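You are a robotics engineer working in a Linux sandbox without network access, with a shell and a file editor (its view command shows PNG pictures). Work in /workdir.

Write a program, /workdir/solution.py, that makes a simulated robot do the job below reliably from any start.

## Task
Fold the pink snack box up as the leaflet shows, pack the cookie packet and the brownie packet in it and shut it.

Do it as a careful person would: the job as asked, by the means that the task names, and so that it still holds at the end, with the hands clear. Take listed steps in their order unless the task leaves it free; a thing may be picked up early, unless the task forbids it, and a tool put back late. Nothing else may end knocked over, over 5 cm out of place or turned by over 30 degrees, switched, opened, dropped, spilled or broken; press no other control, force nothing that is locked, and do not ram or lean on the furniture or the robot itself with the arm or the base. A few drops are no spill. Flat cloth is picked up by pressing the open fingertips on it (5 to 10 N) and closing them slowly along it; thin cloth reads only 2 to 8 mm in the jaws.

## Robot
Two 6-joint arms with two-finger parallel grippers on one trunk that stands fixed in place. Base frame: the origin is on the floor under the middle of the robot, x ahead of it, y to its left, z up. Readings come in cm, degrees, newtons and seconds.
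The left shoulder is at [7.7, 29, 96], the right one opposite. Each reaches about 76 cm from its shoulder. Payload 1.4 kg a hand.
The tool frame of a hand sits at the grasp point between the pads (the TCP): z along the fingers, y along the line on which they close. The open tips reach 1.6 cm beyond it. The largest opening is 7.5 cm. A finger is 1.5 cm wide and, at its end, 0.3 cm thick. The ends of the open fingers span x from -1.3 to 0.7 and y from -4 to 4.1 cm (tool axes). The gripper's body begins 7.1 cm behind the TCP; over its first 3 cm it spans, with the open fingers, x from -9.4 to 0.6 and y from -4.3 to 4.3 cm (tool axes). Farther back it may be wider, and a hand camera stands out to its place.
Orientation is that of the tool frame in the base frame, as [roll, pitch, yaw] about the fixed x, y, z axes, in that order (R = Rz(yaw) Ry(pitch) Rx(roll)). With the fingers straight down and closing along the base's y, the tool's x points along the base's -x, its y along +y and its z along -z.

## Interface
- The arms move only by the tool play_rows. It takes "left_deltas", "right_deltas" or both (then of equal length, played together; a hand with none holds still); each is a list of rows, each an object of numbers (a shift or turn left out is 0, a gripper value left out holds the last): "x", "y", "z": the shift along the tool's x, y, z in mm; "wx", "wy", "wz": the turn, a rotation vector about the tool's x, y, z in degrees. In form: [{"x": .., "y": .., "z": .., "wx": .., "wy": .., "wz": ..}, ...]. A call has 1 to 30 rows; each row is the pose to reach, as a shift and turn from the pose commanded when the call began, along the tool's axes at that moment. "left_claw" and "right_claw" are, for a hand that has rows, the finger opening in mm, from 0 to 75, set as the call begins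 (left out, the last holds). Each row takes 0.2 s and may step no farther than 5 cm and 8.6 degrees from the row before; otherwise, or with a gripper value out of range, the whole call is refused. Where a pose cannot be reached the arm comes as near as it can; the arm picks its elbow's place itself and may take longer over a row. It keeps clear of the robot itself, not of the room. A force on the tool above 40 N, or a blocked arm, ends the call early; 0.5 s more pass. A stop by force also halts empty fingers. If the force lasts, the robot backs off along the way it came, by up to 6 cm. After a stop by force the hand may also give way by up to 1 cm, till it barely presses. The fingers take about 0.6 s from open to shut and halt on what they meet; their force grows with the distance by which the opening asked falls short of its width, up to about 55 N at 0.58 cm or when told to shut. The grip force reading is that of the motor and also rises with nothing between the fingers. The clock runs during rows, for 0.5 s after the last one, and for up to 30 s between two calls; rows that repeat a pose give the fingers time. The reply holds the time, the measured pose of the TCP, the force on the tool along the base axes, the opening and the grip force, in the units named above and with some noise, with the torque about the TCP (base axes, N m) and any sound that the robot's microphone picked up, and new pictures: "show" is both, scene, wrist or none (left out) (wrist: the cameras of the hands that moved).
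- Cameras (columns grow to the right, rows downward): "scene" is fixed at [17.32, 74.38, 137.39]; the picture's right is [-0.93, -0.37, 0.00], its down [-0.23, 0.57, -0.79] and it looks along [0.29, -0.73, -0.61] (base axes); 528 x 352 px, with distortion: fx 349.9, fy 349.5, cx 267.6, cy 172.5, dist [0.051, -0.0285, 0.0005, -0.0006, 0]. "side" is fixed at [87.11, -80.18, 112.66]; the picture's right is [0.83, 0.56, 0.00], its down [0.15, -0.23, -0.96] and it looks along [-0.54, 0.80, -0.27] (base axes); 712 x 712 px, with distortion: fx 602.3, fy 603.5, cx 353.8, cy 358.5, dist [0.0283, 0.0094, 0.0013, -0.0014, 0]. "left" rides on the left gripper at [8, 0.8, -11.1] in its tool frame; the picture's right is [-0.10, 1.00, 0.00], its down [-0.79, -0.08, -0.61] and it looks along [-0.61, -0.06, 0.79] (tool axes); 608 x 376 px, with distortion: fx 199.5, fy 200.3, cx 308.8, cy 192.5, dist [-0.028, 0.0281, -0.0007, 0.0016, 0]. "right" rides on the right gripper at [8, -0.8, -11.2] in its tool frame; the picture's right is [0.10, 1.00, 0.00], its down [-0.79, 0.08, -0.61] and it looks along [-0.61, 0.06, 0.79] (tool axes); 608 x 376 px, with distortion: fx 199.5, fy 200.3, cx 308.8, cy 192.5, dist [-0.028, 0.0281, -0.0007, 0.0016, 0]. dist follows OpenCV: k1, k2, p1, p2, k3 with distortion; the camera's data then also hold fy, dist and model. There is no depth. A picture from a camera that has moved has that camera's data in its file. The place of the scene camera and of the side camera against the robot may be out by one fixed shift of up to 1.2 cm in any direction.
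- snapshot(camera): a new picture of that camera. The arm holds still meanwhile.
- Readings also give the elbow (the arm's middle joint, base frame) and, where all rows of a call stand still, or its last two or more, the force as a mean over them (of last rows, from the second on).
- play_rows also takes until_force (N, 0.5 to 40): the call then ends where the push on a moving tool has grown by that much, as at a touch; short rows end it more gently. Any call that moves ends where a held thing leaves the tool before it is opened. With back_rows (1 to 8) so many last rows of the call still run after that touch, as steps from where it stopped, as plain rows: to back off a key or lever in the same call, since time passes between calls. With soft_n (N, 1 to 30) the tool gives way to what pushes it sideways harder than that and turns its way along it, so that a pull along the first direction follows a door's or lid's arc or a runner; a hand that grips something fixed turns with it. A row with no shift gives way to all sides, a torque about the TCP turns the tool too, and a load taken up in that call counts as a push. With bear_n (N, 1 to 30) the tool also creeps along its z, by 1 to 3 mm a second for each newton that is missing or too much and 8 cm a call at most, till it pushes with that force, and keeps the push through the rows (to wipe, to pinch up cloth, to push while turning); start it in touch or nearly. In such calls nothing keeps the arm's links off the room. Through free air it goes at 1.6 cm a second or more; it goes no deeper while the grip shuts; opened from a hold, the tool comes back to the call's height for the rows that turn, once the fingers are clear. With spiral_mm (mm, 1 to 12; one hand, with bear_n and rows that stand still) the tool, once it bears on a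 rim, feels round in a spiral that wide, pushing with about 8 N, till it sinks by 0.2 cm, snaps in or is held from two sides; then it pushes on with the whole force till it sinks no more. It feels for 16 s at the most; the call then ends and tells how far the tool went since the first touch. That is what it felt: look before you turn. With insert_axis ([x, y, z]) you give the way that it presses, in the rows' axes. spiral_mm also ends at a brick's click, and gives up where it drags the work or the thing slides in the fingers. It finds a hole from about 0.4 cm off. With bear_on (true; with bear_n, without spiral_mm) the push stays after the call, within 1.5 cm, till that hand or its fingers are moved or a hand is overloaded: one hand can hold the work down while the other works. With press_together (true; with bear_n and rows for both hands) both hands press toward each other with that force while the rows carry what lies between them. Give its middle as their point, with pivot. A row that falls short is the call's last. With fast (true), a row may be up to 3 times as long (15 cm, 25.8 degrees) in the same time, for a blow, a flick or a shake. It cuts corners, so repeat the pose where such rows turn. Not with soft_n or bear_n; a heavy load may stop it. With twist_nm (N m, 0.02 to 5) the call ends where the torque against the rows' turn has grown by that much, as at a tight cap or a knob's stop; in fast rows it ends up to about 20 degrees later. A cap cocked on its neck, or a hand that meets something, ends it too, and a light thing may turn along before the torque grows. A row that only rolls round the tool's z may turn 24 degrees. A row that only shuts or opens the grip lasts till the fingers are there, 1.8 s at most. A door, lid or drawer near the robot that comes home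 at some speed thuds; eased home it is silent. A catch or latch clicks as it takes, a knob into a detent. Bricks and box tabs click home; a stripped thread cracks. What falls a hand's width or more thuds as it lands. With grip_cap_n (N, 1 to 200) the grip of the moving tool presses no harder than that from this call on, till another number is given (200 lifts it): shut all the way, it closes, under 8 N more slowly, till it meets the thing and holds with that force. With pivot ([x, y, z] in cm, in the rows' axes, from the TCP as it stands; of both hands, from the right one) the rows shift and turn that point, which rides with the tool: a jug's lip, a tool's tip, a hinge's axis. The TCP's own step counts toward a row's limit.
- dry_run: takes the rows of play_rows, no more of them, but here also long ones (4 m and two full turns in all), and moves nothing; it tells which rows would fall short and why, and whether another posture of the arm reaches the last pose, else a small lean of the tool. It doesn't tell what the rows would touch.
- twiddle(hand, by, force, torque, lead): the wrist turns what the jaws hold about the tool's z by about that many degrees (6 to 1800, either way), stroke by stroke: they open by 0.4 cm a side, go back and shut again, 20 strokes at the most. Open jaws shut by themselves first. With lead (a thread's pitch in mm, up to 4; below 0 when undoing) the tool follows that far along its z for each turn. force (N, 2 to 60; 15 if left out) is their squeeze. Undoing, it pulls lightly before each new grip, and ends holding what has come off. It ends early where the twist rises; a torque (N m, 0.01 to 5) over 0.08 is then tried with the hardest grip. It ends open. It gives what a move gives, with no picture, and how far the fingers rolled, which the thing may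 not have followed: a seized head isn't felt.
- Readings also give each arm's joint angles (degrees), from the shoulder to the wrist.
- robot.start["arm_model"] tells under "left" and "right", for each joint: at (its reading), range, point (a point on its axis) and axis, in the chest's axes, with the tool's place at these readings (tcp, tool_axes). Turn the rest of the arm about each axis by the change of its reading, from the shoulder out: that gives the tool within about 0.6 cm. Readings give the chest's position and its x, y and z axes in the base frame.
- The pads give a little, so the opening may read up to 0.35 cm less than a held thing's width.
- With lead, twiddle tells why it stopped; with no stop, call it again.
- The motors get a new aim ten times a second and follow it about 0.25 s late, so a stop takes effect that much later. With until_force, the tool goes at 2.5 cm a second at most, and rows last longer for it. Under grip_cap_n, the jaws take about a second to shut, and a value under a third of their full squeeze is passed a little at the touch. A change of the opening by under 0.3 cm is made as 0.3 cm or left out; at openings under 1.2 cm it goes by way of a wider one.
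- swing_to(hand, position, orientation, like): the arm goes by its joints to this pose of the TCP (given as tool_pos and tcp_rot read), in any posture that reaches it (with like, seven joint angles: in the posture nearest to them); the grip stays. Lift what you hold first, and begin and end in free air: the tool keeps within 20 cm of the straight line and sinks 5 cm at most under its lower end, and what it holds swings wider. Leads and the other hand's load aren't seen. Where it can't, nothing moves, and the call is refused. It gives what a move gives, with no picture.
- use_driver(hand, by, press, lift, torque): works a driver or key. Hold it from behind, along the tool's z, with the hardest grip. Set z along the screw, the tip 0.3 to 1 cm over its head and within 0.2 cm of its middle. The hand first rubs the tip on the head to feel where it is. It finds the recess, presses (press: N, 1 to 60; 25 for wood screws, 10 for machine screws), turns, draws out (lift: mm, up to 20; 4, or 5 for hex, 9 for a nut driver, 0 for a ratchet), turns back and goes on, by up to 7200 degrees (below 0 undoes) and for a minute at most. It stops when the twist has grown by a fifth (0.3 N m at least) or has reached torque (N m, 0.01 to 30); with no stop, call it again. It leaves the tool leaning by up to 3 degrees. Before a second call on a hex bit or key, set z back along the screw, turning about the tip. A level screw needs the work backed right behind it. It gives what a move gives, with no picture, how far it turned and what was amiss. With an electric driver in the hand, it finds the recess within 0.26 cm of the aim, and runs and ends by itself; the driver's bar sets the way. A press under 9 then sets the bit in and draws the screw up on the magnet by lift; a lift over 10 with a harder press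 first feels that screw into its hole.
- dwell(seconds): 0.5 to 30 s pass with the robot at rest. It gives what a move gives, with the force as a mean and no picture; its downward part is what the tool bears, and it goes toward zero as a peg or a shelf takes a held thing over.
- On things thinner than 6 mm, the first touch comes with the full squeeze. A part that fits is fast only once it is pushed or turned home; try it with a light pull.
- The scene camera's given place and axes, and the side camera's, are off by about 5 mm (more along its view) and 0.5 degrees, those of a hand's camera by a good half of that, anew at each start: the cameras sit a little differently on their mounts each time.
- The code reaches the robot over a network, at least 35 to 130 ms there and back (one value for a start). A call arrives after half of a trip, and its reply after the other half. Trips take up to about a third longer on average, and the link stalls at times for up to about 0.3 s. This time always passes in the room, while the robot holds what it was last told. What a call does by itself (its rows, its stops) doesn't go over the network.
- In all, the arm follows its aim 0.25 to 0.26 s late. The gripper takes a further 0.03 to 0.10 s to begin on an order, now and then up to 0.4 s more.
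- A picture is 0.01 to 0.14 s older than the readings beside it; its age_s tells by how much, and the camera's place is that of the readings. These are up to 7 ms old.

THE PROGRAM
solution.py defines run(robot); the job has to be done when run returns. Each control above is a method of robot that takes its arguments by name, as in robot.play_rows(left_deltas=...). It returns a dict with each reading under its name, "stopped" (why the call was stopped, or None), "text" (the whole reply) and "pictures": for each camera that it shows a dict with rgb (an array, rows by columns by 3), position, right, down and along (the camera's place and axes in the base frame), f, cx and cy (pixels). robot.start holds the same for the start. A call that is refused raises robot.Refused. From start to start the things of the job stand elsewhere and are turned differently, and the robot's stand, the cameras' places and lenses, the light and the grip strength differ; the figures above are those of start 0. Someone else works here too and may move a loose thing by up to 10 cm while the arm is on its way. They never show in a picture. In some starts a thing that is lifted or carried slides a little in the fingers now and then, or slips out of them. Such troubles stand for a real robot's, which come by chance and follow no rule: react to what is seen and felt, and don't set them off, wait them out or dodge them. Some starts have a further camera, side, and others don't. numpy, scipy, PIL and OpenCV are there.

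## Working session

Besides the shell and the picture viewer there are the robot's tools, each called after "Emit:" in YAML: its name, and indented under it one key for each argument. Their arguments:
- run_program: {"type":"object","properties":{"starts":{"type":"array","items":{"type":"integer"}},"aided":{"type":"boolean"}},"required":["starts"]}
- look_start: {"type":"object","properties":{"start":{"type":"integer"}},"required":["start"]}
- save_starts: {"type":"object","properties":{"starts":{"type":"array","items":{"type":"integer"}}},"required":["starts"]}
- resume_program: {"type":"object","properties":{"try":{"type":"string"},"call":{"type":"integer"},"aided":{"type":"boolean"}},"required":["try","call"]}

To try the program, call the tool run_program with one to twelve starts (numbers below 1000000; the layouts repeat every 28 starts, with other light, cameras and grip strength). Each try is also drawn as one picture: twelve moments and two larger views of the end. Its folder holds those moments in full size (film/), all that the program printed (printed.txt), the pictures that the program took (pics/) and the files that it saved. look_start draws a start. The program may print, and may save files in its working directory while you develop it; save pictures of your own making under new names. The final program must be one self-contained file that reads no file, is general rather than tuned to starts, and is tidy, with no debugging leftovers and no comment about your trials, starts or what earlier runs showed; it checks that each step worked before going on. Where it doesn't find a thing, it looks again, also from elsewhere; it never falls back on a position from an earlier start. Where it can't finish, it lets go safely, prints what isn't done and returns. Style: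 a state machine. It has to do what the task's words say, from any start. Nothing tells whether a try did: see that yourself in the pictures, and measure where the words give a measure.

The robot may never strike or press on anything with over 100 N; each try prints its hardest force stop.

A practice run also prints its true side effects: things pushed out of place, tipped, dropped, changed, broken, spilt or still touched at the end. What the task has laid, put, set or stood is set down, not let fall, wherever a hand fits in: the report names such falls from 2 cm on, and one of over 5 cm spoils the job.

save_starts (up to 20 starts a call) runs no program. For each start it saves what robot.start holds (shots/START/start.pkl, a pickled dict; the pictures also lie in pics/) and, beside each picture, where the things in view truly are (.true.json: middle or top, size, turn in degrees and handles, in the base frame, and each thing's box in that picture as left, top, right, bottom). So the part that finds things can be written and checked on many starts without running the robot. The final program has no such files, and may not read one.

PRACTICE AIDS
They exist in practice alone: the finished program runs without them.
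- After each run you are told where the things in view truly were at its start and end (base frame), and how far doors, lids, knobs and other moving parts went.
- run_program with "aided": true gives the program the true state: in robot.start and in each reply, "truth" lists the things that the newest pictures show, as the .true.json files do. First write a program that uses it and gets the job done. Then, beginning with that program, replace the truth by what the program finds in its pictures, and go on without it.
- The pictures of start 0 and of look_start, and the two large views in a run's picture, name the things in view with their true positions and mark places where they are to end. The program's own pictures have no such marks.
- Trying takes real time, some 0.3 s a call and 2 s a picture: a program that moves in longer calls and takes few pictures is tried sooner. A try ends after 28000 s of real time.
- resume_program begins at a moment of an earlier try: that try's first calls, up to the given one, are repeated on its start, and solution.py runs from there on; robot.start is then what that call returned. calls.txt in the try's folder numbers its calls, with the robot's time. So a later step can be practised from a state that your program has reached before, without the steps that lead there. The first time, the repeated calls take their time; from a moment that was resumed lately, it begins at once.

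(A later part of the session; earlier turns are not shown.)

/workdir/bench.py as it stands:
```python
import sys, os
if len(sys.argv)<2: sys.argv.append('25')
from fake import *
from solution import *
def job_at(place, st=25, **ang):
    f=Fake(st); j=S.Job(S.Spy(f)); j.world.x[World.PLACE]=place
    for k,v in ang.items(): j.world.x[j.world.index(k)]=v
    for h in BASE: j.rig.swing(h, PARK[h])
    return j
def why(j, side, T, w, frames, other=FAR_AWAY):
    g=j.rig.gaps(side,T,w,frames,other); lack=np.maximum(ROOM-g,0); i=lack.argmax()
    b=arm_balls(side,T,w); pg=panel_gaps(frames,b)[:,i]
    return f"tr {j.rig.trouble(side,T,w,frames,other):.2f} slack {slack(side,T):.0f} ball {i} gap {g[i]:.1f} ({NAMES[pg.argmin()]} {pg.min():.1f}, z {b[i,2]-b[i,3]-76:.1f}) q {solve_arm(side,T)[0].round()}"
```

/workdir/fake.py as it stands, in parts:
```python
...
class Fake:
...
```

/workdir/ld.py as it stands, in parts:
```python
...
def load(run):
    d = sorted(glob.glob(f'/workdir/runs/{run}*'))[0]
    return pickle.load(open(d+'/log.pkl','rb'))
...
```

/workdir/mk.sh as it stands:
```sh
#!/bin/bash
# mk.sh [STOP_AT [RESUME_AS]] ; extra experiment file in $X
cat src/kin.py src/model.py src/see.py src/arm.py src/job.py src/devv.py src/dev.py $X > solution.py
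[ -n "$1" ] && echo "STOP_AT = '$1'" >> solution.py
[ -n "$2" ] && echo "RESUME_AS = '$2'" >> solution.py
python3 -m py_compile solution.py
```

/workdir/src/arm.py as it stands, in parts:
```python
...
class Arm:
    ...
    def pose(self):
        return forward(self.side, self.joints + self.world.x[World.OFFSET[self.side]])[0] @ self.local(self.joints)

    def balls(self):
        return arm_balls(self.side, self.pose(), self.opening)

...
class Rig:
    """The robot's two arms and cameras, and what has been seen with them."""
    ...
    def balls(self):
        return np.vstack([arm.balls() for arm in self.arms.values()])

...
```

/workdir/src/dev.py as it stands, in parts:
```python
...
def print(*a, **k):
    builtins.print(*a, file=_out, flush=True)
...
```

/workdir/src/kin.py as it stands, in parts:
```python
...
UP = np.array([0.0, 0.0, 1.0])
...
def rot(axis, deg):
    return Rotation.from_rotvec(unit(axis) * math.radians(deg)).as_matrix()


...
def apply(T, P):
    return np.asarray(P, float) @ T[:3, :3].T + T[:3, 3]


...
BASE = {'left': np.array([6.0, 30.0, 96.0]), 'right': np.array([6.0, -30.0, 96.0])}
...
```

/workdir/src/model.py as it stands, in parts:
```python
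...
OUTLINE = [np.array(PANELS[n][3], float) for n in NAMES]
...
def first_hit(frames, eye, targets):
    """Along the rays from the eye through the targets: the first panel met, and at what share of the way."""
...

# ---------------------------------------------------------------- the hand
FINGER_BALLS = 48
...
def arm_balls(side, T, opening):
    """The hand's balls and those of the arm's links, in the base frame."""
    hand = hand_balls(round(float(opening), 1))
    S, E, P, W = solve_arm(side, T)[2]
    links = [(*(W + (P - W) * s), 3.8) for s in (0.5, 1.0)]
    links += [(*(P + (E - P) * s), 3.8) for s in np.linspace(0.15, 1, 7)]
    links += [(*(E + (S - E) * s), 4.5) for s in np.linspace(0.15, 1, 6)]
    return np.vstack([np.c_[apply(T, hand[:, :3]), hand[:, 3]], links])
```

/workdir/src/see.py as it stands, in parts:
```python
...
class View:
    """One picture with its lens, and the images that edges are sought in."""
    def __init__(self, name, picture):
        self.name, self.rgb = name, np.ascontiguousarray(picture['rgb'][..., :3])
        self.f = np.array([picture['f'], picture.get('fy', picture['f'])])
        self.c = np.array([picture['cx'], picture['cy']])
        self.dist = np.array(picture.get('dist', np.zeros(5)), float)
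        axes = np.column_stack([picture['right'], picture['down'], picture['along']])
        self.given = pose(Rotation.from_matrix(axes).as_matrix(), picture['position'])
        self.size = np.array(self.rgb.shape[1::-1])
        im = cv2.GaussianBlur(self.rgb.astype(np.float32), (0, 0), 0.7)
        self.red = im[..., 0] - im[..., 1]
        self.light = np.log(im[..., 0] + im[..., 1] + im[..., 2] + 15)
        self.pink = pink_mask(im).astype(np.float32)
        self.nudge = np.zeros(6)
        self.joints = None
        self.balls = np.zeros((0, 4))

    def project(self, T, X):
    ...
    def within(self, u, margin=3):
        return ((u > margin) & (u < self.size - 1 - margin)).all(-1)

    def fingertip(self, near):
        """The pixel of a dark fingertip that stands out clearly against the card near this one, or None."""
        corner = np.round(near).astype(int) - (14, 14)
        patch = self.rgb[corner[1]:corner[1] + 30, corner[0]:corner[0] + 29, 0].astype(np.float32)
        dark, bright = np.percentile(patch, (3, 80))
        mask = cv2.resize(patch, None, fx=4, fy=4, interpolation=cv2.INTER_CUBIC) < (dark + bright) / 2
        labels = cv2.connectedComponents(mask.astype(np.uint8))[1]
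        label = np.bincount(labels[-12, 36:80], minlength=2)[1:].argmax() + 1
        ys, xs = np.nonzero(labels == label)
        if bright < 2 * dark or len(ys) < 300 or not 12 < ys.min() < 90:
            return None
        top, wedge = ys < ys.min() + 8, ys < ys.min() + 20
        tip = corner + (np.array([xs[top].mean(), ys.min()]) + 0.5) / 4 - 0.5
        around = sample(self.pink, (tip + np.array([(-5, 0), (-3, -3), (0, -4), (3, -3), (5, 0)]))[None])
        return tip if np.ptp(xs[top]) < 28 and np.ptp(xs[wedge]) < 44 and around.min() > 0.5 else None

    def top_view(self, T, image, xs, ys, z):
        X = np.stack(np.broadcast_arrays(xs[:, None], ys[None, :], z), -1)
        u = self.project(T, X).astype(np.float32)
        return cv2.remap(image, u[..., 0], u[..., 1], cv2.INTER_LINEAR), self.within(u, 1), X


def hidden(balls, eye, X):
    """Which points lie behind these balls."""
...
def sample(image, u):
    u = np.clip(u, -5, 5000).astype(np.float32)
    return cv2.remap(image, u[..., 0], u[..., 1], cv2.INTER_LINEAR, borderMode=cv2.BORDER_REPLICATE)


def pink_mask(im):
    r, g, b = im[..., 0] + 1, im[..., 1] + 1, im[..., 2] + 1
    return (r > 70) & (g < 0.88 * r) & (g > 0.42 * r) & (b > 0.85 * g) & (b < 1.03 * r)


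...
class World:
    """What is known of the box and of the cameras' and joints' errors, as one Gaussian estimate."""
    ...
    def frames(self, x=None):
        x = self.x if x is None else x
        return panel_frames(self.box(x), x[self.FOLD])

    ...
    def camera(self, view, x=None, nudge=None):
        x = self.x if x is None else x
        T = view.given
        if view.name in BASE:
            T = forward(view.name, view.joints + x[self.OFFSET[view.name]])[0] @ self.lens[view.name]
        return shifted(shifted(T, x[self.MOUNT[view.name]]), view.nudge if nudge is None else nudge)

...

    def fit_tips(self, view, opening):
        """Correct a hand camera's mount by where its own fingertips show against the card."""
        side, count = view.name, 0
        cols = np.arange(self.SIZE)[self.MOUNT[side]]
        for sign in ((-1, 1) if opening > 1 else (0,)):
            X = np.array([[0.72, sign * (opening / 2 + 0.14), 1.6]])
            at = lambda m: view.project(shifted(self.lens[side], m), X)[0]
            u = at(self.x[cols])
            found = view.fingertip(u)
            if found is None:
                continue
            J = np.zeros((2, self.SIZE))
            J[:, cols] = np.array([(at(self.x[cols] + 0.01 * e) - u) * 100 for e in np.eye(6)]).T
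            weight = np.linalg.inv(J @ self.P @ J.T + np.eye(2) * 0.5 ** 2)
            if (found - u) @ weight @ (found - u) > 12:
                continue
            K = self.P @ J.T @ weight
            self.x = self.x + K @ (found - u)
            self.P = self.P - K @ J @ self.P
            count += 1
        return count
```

View /workdir/v/a.png

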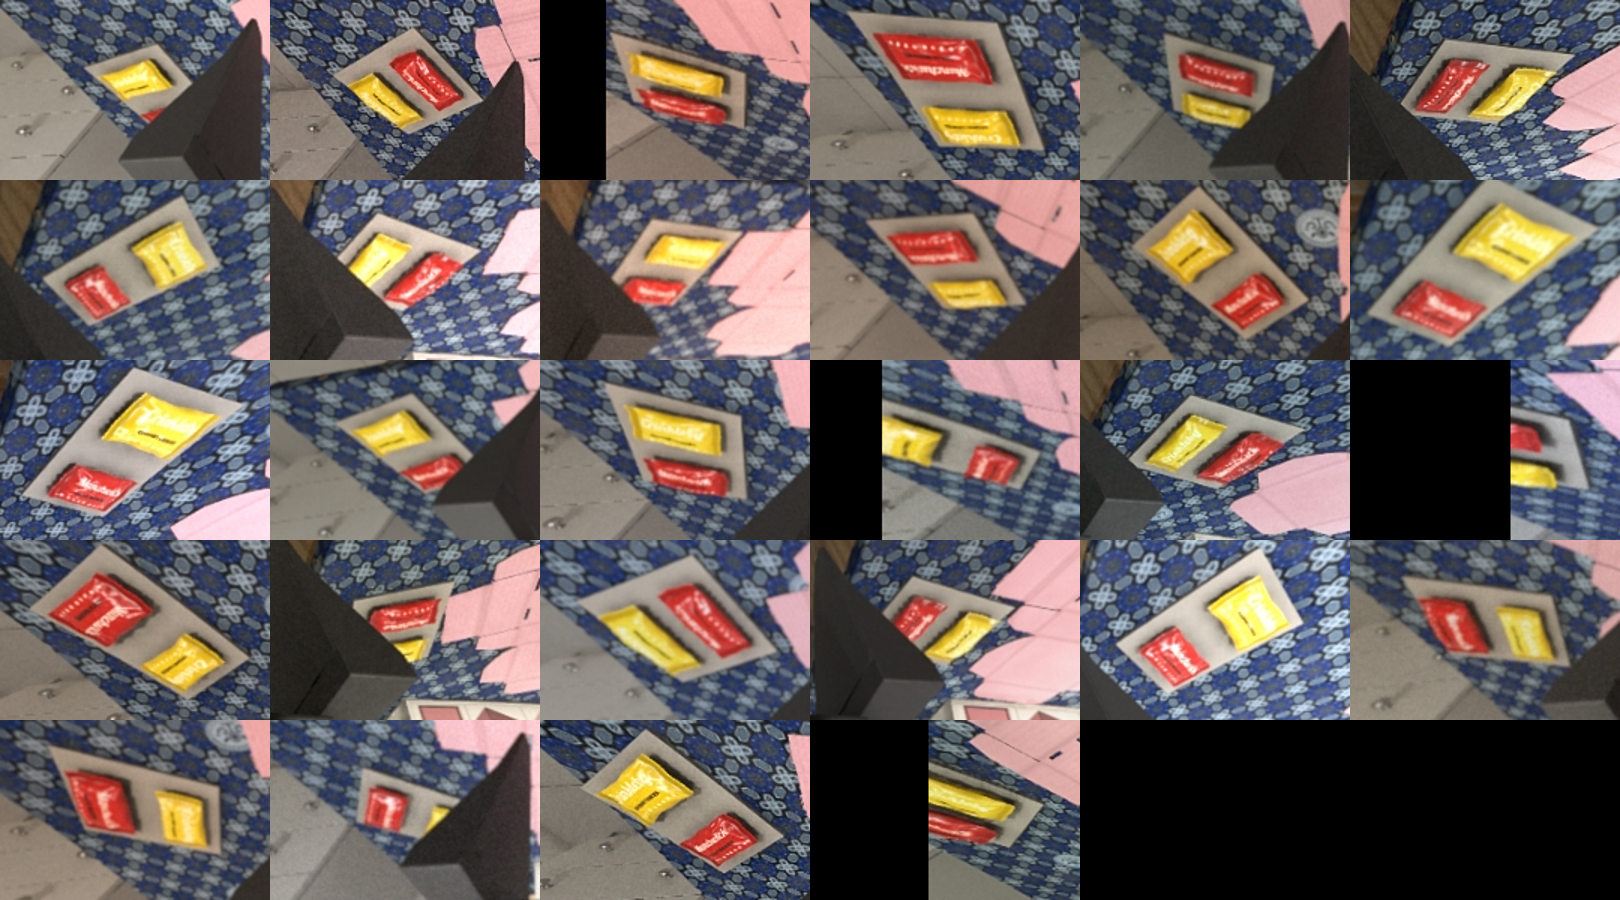

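```bash
cd /workdir; sed -n 1,62p runs/025_start25/out.txt | cut -c1-170; python3 - <<'EOF'
import pickle
L=pickle.load(open('runs/025_start25/log.pkl','rb'))
for e in L:
    if 'click' in e['text']: print(e['n'],e['text'][:1500]); print([k for k in e if k not in ('pictures',)]); break
EOF
```

```text
resume /workdir/runs/022_start25/ck_142_fold_ears.key 0.06
 plan fold_ear r cost 4.3 worst 0/26 1.2 strain 0.0 ball 19 gap -0.1 other [  8  67  54  52 124  14]
144 look  r 0.78 n177 d 0.4,-0.3,-1.1  
146 swept r 4.8,5.8,2.6 F 2,-1,2 w 0.0 F=89 B=72 efR=1 ebR=164 oR=1 wR=1 efL=97 ebL=97 box=43.2,-0.4,-88
150 look  r 0.76 n176 d 0.8,-0.4,-0.9  
150 rest r 12.3,2.8,13.3 F -1,1,-2 w 0.0 B=70 ebR=95 tL=-1
152 look  r 0.84 n184 d 0.7,-0.5,-0.9  
154 swept r 5.0,-3.8,2.4 F -2,-1,-1 w 0.0 efR=148 tL=0
158 look  r 0.98 n113 d 0.7,-0.6,-1.2  
158 rest r 14.8,-2.1,10.7 F -1,0,-1 w 0.0 efR=86
== 159 t386 -> square_back F=89 B=70 efR=86 ebR=95 oR=1 wR=1 efL=97 ebL=97 box=43.2,-0.4,-88
 plan square_back r cost 2.1 worst 0/6 0.9 strain 0.0 ball 44 gap 0.2 wingR [  5  72  53  20 165  36]
162 squared r 6.3,6.8,11.6 F -2,0,0 w 0.0 B=92 lid=1 tuck=-1 wR=2
163 left r 6.2,11.4,10.7 F -1,1,1 w 0.0 B=87
== 163 t398 -> fold_side F=89 B=87 lid=1 tuck=-1 efR=86 ebR=95 wR=2 efL=97 ebL=97 box=43.2,-0.4,-88
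side Roll(flap='innerR', place=0, tilt=22, camera=-1, lean=22) 50
165 look  r 0.76 n156 d 0.6,-0.7,-0.8  
167 carried l -4.7,-6.2,4.1 F 2,0,-1 w 0.23 F=88 B=86 oL=10 box=43.4,-0.1,-88,t10,z77.6
168 under r 18.4,-0.3,-2.9 F -2,1,-1 w 0.0 box=43.4,-0.1,-88,t10,z77.7
169 carried l -4.2,-5.8,4.5 F -1,-0,0 w 0.23 F=85 B=84 oR=9 tR=5 iR=4 oL=2 box=43.9,-0.7,-89,t2,z76.6
171 outer r 9.4,0.2,10.3 F -2,1,-2 w 0.0 F=87 efR=88 oR=81 tR=7 iR=6 oL=1 box=43.9,-0.4,-89
172 roll 25 r 6.7,0.1,10.1 F -1,0,-2 w 2.49 efR=90 oR=90 tR=14 iR=12
173 roll 50 r 4.8,0.1,9.1 F -1,1,-3 w 4.19 tR=37 iR=14
174 roll 75 r 3.7,0.1,7.2 F 1,1,-3 w 5.3 tR=64 iR=13
175 roll 100 r 4.2,0.0,5.3 F 1,0,-3 w 5.61 B=85 efR=89 ebR=101 oR=86 tR=86 iR=15
176 roll 122 r 4.6,0.0,4.2 F 2,1,-4 w 4.63 B=86 oR=88 tR=74 iR=43
177 roll 140 r 5.9,0.0,2.8 F 2,-1,-1 w 3.54 B=88 lid=0 ebR=89 tR=92 iR=54 wR=1
178 shut r 7.4,0.1,2.9 F 1,1,-1 w 1.87 B=87 oR=89 tR=95 iR=66
== 178 t421 -> lock_side F=87 B=87 efR=89 ebR=89 oR=89 tR=95 iR=66 wR=1 efL=97 ebL=97 oL=1 box=43.9,-0.4,-89
179 squeeze r 7.7,0.1,3.1 F 0,1,-2 w 0.86 B=86 efR=90 ebR=90 oR=90 tR=70 iR=110
180   >> heard: click, click
180 drag 6 0 r 8.3,-0.2,1.1 F 1,-1,-7 w 0.96 B=87 tR=84 iR=96
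182 open r 8.0,-0.3,2.2 F 0,1,-1 w 2.99 B=88 iR=95 box=43.7,-0.6,-89
183 end r 7.9,0.2,3.1 F -0,1,-3 w 0.93 iR=96
== 187 t435 -> fold_side F=88 B=88 efR=90 ebR=90 oR=90 tR=84 iR=96 wR=1 efL=97 ebL=97 oL=1 box=43.6,-0.7,-89
side Roll(flap='innerL', place=-1, tilt=22, camera=-1, lean=22) 50
189 look  l 0.69 n159 d 0.4,-0.1,-0.2 efR=137/90 oR=80/90 tR=96/84 iR=90/96 
191 carried r 9.2,-0.8,4.7 F -1,0,-1 w 0.89 box=43.3,-1.2,-88,t8,z77.4
192 under l -18.1,-1.2,-2.9 F -0,0,-0 w 0.0 box=43.3,-1.2,-88,t9,z77.5
193 carried r 9.0,-0.4,5.2 F 0,1,-2 w 0.89 oL=7 tL=4 iL=3 box=44.0,-1.1,-89,t1,z76.9
195 outer l -9.4,-1.0,9.9 F 0,-0,0 w 0.0 oL=80 tL=6 iL=5 box=43.8,-1.3,-89
196 roll 25 l -6.7,-1.4,9.8 F 1,-0,-0 w 2.49 oL=91 tL=13 iL=11 box=43.7,-1.3,-89
197 roll 50 l -4.8,-1.4,8.8 F 0,0,-2 w 4.19 tL=38 iL=14
198 roll 75 l -3.6,-1.4,6.8 F -1,-0,-1 w 5.29 tL=69 iL=13
199 roll 100 l -4.2,-1.4,5.1 F -1,0,-3 w 5.6 oL=85 tL=93 iL=15
200 roll 122 l -4.7,-1.2,4.0 F -2,0,-4 w 4.61 F=89 efL=96 ebL=95 oL=88 tL=89 iL=36
201 roll 140 l -6.1,-1.0,2.8 F -2,0,-2 w 3.63 efL=90 ebL=90 oL=89 tL=99 iL=54
202 shut l -7.0,-1.0,2.7 F -2,0,1 w 2.0 tL=96 iL=64
== 202 t474 -> lock_side F=89 B=88 efR=90 ebR=90 oR=90 tR=84 iR=96 wR=1 efL=90 ebL=90 oL=89 tL=96 iL=64 box=43.7,-1.3,-89
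203 squeeze l -7.5,-0.9,3.0 F -1,1,-1 w 0.87 oL=90 tL=70 iL=110 box=43.8,-1.3,-89
204   >> heard: click, click
204 drag 6 0 l -8.1,-1.0,1.1 F -2,-1,-6 w 0.98 B=89 tL=84 iL=96
206 open l -7.8,-1.4,1.9 F -1,0,1 w 2.99 iL=95
207 end l -7.7,-1.4,2.2 F -1,1,1 w 0.91 iL=96 box=43.8,-1.1,-89
== 207 t482 -> take_lid F=89 B=89 efR=90 ebR=90 oR=90 tR=84 iR=96 wR=1 efL=90 ebL=90 oL=90 tL=84 iL=96 box=43.8,-1.1,-89
 plan take_lid l cost 1.1 worst 0/2 0.9 strain 0.0 ball 50 gap 0.6 wingL [-11  43  93   8  19  49]
211 look  l 0.72 n68 d 0.4,0.1,-1.3 F=86/89 efR=137/90 ebR=41/90 oR=80/90 tR=96/84 iR=90/96 efL=90 tL=91/84 iL=90 
216 round l -6.5,6.7,12.1 F -1,-1,0 w 2.5 
217 shut l -6.5,6.6,12.1 F -1,-1,-0 w 0.21 lid=-3
218 look  l 0.74 n55 d 0.3,-0.2,-1.6 F=86/89 efR=137/90 ebR=41/90 oR=80/90 tR=96/84 iR=90/96 efL=90 oL=92 tL=92/84 iL=90 
== 221 t510 -> fold_tuck lid=-2 tuck=-1 efR=90 ebR=90 oR=90 tR=84 iR=96 wR=1 ebL=90 oL=90 tL=84 iL=95 box=43.9,-1.2,-89,t1,z76.3
Roll(flap='tuck', place=4, tilt=-65, camera=1, lean=0)
180 time: 424.2
left_tool_pos: [37.3, 4.04, 79.31]
left_tcp_rot: [-176.6, 44.4, 93.8]
left_contact_force: [-1.2, 0.5, 6.9]
left_mean force: [-1.28, 1.06, 6.61]
left_wrist_torque: [-0.25, -0.12, 0.06]
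left_gripper_width: 0.23
left_grip_force: 56.3
left_joint angles: [28.8, 30.2, 0.0, 118.6, 6.7, 51.7, -50.1]
left_elbow: [19.4, 22.6, 118.8]
right_tool_pos: [42.85, -8.94, 78.68]
right_tcp_rot: [176.8, 21.3, 177.4]
right_contact_force: [0.1, 1.7, 8.5]
right_mean force: [0.4, 1.75, 10.11]
right_wrist_torque: [-0.1, -0.04, -0.08]
right_gripper_width: 0.96
right_grip_force: 7.0
right_joint angles: [30.1, 35.6, 0.0, 104.0, 20.6, 98.6, 30.6]
right_elbow: [21.0, -21.3, 117.49]
right joints allow a turn about the tool's z of: [90.0, -150.0]
chest position: [0.01, -0.01, 95.98]
chest axes: [[1.0, 0.0, 0.0002], [0.0, 1.0, -0.0001], [-0.0002, 0.0001, 1.0]]
heard: click, click
['stopped', 'text', 'time', 'left_tool_pos', 'left_tcp_rot', 'left_contact_force', 'left_mean force', 'left_wrist_torque', 'left_gripper_width', 'left_grip_force', 'left_joint angles', 'left_elbow', 'right_tool_pos', 'right_tcp_rot', 'right_contact_force', 'right_mean force', 'right_wrist_torque', 'right_gripper_width', 'right_grip_force', 'right_joint angles', 'right_elbow', "right joints allow a turn about the tool's z of", 'chest position', 'chest axes', 'heard', 'truth', 'call', 'n', 'wall', 'cmd', 'x', 'P']
```

```bash
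cd /workdir; cp -r src /tmp/src_c7; python3 - <<'EOF'
import re
s=open('src/see.py').read()
s=s.replace("""        self.pink = pink_mask(im).astype(np.float32)
""","""        self.colours = colour_masks(im)
        self.pink = self.colours['box']
""")
s=s.replace("""def pink_mask(im):
    r, g, b = im[..., 0] + 1, im[..., 1] + 1, im[..., 2] + 1
    return (r > 70) & (g < 0.88 * r) & (g > 0.42 * r) & (b > 0.85 * g) & (b < 1.03 * r)
""","""def colour_masks(im):
    r, g, b = im[..., 0] + 1, im[..., 1] + 1, im[..., 2] + 1
    masks = {'box': (r > 70) & (g < 0.88 * r) & (g > 0.42 * r) & (b > 0.85 * g) & (b < 1.03 * r),
             'cookie': (r > 100) & (g > 0.66 * r) & (g < 1.1 * r) & (b < 0.62 * g),
             'brownie': (r > 70) & (g < 0.43 * r) & (b < 0.46 * r)}
    return {name: mask.astype(np.float32) for name, mask in masks.items()}


def match(evidence, outlines, cell, turns):
    \"\"\"The share of a shape that the evidence fills at its best place, that place and the shape's turn there.\"\"\"
    half, best = math.ceil(np.linalg.norm(np.vstack(outlines), axis=1).max() / cell) + 5, (-1.0, None, None)
    for turn in turns:
        shape = np.zeros((2 * half + 1,) * 2, np.uint8)
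        for outline in outlines:
            cv2.fillPoly(shape, [np.round((outline @ rot(UP, -turn)[:2, :2] / cell + half) * 8).astype(np.int32)], 1, shift=3)
        around = cv2.dilate(shape, np.ones((9, 9), np.uint8)) - shape
        score = sum(cv2.filter2D(image, -1, kernel.astype(np.float32) / shape.sum(), borderType=cv2.BORDER_CONSTANT)
                    for image, kernel in ((evidence, shape), (-np.maximum(evidence, 0), around)))
        _, share, _, place = cv2.minMaxLoc(cv2.GaussianBlur(score, (0, 0), 1.2))
        if share > best[0]:
            best = share, (np.array(place) - len(evidence) // 2) * cell, turn
    return best
""")
s=s.replace("""    def top_view(self, T, image, xs, ys, z):
        X = np.stack(np.broadcast_arrays(xs[:, None], ys[None, :], z), -1)
        u = self.project(T, X).astype(np.float32)
        return cv2.remap(image, u[..., 0], u[..., 1], cv2.INTER_LINEAR), self.within(u, 1), X

""","")
s=s.replace("""        return tip if np.ptp(xs[top]) < 28 and np.ptp(xs[wedge]) < 44 and around.min() > 0.5 else None

""","""        return tip if np.ptp(xs[top]) < 28 and np.ptp(xs[wedge]) < 44 and around.min() > 0.5 else None

""")
s=s.replace("""    def fit_tips(self, view, opening):""","""    def locate(self, views, name, plane, reach, cell, turns):
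        \"\"\"The pose on this plane at which the flat blank or a packet shows best, and the share of it that shows.\"\"\"
        xs = cell * np.arange(-round(reach / cell), round(reach / cell) + 1)
        X = apply(plane, np.stack(np.broadcast_arrays(xs, xs[:, None], 0.0), -1))
        votes, voters, points = np.zeros(X.shape[:2], np.float32), 0, X.reshape(-1, 3)
        for view in views:
            T = self.camera(view)
            u = view.project(T, X)
            shown = (sample(view.colours[name], u) > 0.5) & view.within(u, 1)
            shown = cv2.morphologyEx(shown.astype(np.uint8), cv2.MORPH_CLOSE, np.ones((round(0.6 / cell) * 2 + 1,) * 2)) > 0
            covered = hidden(view.balls, T[:3, 3], points)
            if name != 'box':
                covered |= first_hit(self.frames(), T[:3, 3], points)[1] < 0.99
            seen = view.within(u, 1) & ~covered.reshape(shown.shape)
            votes += np.where(shown, 1, -0.5 * seen)
            voters = voters + (shown | seen)
        share, place, turn = match((votes / np.maximum(voters, 1)).astype(np.float32),
                                   OUTLINE if name == 'box' else [SNACK_OUTLINE], cell, turns)
        return plane @ pose(rot(UP, turn), (*place, 0)), share

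    def fit_tips(self, view, opening):""")
open('src/see.py','w').write(s)
s=open('src/model.py').read()
s=s.replace("""# ---------------------------------------------------------------- the hand""","""# ---------------------------------------------------------------- the packets
SNACKS = ('cookie', 'brownie')
SNACK_OUTLINE = np.array([(-2.6, -5.0), (2.6, -5.0), (2.6, 5.0), (-2.6, 5.0)])
SNACK_BALLS = np.array([(x, y, 0, 1.2) for x in (-1.5, 1.5) for y in (-3.9, -1.3, 1.3, 3.9)])
SNACK_MIDDLE, BOARD = 1.05, 0.6


def carried(T, balls):
    return np.c_[apply(T, balls[:, :3]), balls[:, 3]]


# ---------------------------------------------------------------- the hand""")
s=s.replace("    return np.vstack([np.c_[apply(T, hand[:, :3]), hand[:, 3]], links])","    return np.vstack([carried(T, hand), links])")
open('src/model.py','w').write(s)
EOF
./mk.sh; cat > t10.py <<'EOF'
import sys; sys.argv=['x','25']
from bench import *
import time
for st in range(28):
    f=Fake(st); g=S.Rig(f); W=g.world
    t={a['name']:a for c in ('scene','left','right','side') if os.path.exists(f'shots/{st}/pics/000_{c}.true.json') for a in json.load(open(f'shots/{st}/pics/000_{c}.true.json'))['things']}
    V={c:View(c,p) for c,p in f.start['pictures'].items()}
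    for c,v in V.items():
        v.balls=g.balls()
        if c in BASE: v.joints=g.arms[c].joints
    line=f'{st:2d}'; t0=time.time()
    for cams in (['scene'],['scene','left','right']):
        T,sh=W.locate([V[c] for c in cams],'box',pose(None,(48,8,76.2)),52,0.6,range(-180,180,4)); b=t['pink snack box']
        line+=f" | {sh:.2f} {(T[:2,3]-b['centre'][:2]).round(1)} {(math.degrees(math.atan2(T[1,0],T[0,0]))-b['yaw']+180)%360-180:.0f}"
    W.x[World.PLACE]=(*b['centre'][:2],b['yaw'])
    for n in SNACKS:
        T,sh=W.locate([V[c] for c in ['scene']],n,pose(None,(48,-10,77.6)),32,0.4,range(0,180,8)); b=t[n+' packet']
        line+=f" || {sh:.2f} {(T[:2,3]-b['centre'][:2]).round(1)} {(math.degrees(math.atan2(T[1,0],T[0,0]))-b['yaw']+90)%180-90:.0f}"
    print(line, f'{time.time()-t0:.1f}s')
EOF
python3 t10.py
```

```text
 0 | 0.87 [-0.6 -0.9] -1 | 0.83 [0.  0.3] -1 || 0.08 [-3.   1.4] -88 || 0.31 [-0.8 -0.5] -4 4.4s
 1 | 0.89 [-0.7  1.6] 1 | 0.81 [-0.7  1. ] 1 || 0.67 [-0.6  1.2] 0 || 0.25 [-0.6  1. ] 0 4.4s
 2 | 0.89 [1.5 2.7] -2 | 0.69 [-1.5  2.1] -10 || 0.59 [1.4 2.2] -3 || 0.32 [1.3 1.8] -11 4.5s
 3 | 0.75 [1.5 0. ] 1 | 0.83 [ 0.9 -0.6] -3 || 0.60 [ 0.4 -0.8] 6 || 0.16 [ 0.4 -0.1] -14 4.3s
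 4 | 0.89 [ 0.3 -0.1] 0 | 0.86 [-0.3 -0.1] 0 || 0.66 [0.3 0.3] 3 || 0.20 [ 1.5 -0.2] -13 4.1s
 5 | 0.89 [0.4 0.1] -2 | 0.61 [-0.2  0.1] -2 || 0.73 [-0.1  0.2] 4 || 0.55 [-0.3  0.1] 4 3.9s
 6 | 0.90 [0.5 0.8] -2 | 0.86 [-0.1  0.8] -2 || 0.70 [0.1 0. ] -5 || 0.16 [-0.3 -0.4] -5 4.0s
 7 | 0.90 [ 0.3 -0.3] 1 | 0.69 [-0.3 -0.3] 1 || 0.18 [1.1 0.4] -8 || 0.40 [0.  0.4] 0 3.7s
 8 | 0.90 [0.7 0.5] 0 | 0.78 [ 0.7 -0.1] -4 || 0.69 [0.1 0.4] 2 || 0.41 [0.1 0.2] 2 3.6s
 9 | 0.90 [-0.4  0.9] 1 | 0.87 [-1.   0.9] 1 || 0.70 [-0.6  0.5] 1 || 0.23 [-0.6  0.3] 1 4.0s
10 | 0.85 [-0.3 -0.5] 1 | 0.81 [-0.3 -0.5] -3 || 0.76 [-0.5 -0.5] 5 || 0.46 [0.  0.6] 29 4.0s
11 | 0.87 [-0.4  1. ] 0 | 0.80 [-0.4  1. ] 0 || 0.67 [-0.2  2. ] 7 || 0.18 [-0.5  2.4] -1 4.5s
12 | 0.85 [ 0.5 -0.9] 0 | 0.73 [0.5 0.3] 0 || 0.56 [ 0.8 -1.2] -3 || 0.29 [ 0.8 -1. ] -3 4.5s
13 | 0.76 [0.  1.6] -1 | 0.76 [0.  1.6] 3 || 0.44 [0.2 0.8] -2 || 0.24 [-0.4  1.3] 14 4.3s
14 | 0.82 [2.2 0.9] 0 | 0.82 [2.2 0.3] 0 || 0.16 [-0.7  0. ] 80 || 0.17 [1.7 1.6] 4 4.4s
15 | 0.88 [-0.4 -0.2] 0 | 0.85 [-1.  -0.8] 0 || 0.54 [ 0.3 -0.1] -8 || 0.12 [-0.1 -0.1] -8 3.5s
16 | 0.90 [ 0.9 -0.8] 1 | 0.84 [ 0.9 -0.2] 1 || 0.39 [1.7 0.4] -16 || 0.32 [ 0.3 -1.1] 24 3.8s
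17 | 0.87 [0.7 0.7] 2 | 0.69 [0.7 0.1] 2 || 0.65 [1.2 1.2] -8 || 0.00 [ 40.7 -27.2] 8 3.4s
18 | 0.78 [ 0.2 -0. ] -2 | 0.82 [ 0.8 -1.2] 2 || 0.37 [ 0.5 -1.3] 6 || 0.01 [ 0.8 -1.5] -2 3.8s
19 | 0.89 [0.1 2.2] 1 | 0.81 [0.1 1. ] 1 || 0.72 [0.3 1.5] 0 || 0.18 [0.3 1.6] 8 3.6s
20 | 0.85 [-1.1  0.7] -1 | 0.82 [-1.1  0.1] -1 || 0.26 [-0.7  0. ] 9 || 0.00 [ -3.1 -15.4] -47 4.0s
21 | 0.85 [ 1.5 -1.1] 1 | 0.81 [ 0.3 -0.5] 1 || 0.73 [ 1.5 -1.1] 3 || 0.58 [ 1.6 -1.4] 3 3.8s
22 | 0.87 [ 2.5 -1.1] 2 | 0.78 [1.3 0.1] 2 || 0.65 [ 1.9 -1.6] 18 || 0.19 [ 3.  -2.2] -6 4.1s
23 | 0.88 [ 1.9 -3.2] 1 | 0.84 [ 2.5 -2. ] 1 || 0.00 [-26.  -19.8] 80 || 0.09 [ 4.7 -4.2] 64 3.6s
24 | 0.86 [-0.1  1. ] -1 | 0.82 [-0.1 -1.4] 3 || 0.35 [0.1 0.9] -5 || 0.61 [0.4 1.7] -5 4.3s
25 | 0.89 [ 1.6 -0.9] 2 | 0.63 [ 1.  -2.1] 2 || 0.73 [ 1.9 -1.2] -2 || 0.16 [1.9 0.4] -18 3.5s
26 | 0.80 [ 1.  -1.5] 0 | 0.79 [-0.2 -0.9] -4 || 0.76 [ 0.6 -2.7] -1 || 0.63 [ 0.6 -2.5] -1 3.5s
27 | 0.89 [-1.2  0.5] -1 | 0.81 [-0.6  1.1] 3 || 0.69 [-0.8  0.5] -2 || 0.52 [-0.8  0.1] 6 4.0s
```

```bash
cd /workdir; cat > t11.py <<'EOF'
import sys; sys.argv=['x','25']
from bench import *
import glob
from PIL import Image
# colour ratios of packets (start pictures) and of shaded card (run pictures)
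pts={'cookie':[], 'brownie':[], 'box':[]}
for st in range(28):
    s=pickle.load(open(f'shots/{st}/start.pkl','rb'))
    for c,p in s['pictures'].items():
        im=cv2.GaussianBlur(p['rgb'][...,:3].astype('f4'),(0,0),0.7)+1
        for t in json.load(open(f'shots/{st}/pics/000_{c}.true.json'))['things']:
            if 'packet' in t['name'] and 'box' in t:
                l,tp,r,b=t['box']; P=im[max(tp-4,0):b+4,max(l-4,0):r+4].reshape(-1,3)
                if 'brownie' in t['name']: P=P[(P[:,0]>70)&(P[:,1]<0.7*P[:,0])&(P[:,2]<0.75*P[:,0])]
                else: P=P[(P[:,0]>100)&(P[:,2]<0.75*P[:,1])&(P[:,1]>0.6*P[:,0])]
                if len(P)>60: pts[t['name'].split()[0]].append((c,np.percentile(P[:,1]/P[:,0],(25,50,75)),np.percentile(P[:,2]/P[:,0],(25,50,75))))
for n in SNACKS:
    for c in ('scene','left','right','side'):
        A=np.array([np.r_[a,b] for k,a,b in pts[n] if k==c]); print(n,c,len(A),np.percentile(A,10,axis=0).round(2),np.percentile(A,90,axis=0).round(2))
out=[]
for f in glob.glob('runs/02[2345]_*/pics/*t.png')[::3]+glob.glob('runs/01[68]_*/pics/*t.png')[::3]:
    im=cv2.GaussianBlur(np.array(Image.open(f))[...,:3].astype('f4'),(0,0),0.7)+1; r,g,b=im[...,0],im[...,1],im[...,2]
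    m=(r>50)&(g<0.8*r)&(b>g*1.05)&(b<r)
    if m.sum()>20000: out.append(np.r_[np.percentile(g[m]/r[m],(1,5,50)),np.percentile(b[m]/r[m],(1,5,50))])
print(len(out),np.percentile(out,(0,10,50),axis=0).round(2))
EOF
python3 t11.py
```

```text
cookie scene 26 [0.79 0.81 0.83 0.22 0.29 0.41] [0.89 0.91 0.93 0.35 0.43 0.55]
cookie left 27 [0.8  0.82 0.84 0.21 0.3  0.42] [0.87 0.91 0.93 0.33 0.43 0.53]
cookie right 25 [0.81 0.85 0.88 0.26 0.34 0.48] [0.92 0.95 0.99 0.39 0.49 0.59]
cookie side 27 [0.79 0.82 0.85 0.18 0.26 0.4 ] [0.87 0.91 0.94 0.31 0.4  0.51]
brownie scene 28 [0.31 0.38 0.49 0.26 0.33 0.44] [0.41 0.48 0.58 0.38 0.45 0.54]
brownie left 28 [0.29 0.37 0.48 0.23 0.31 0.43] [0.36 0.45 0.56 0.33 0.41 0.51]
brownie right 22 [0.33 0.4  0.52 0.28 0.34 0.45] [0.39 0.46 0.57 0.36 0.43 0.53]
brownie side 28 [0.27 0.33 0.45 0.23 0.29 0.4 ] [0.38 0.44 0.55 0.34 0.41 0.52]
8 [[0.49 0.57 0.66 0.54 0.61 0.7 ]
 [0.53 0.57 0.67 0.57 0.62 0.71]
 [0.6  0.63 0.7  0.64 0.67 0.74]]
```

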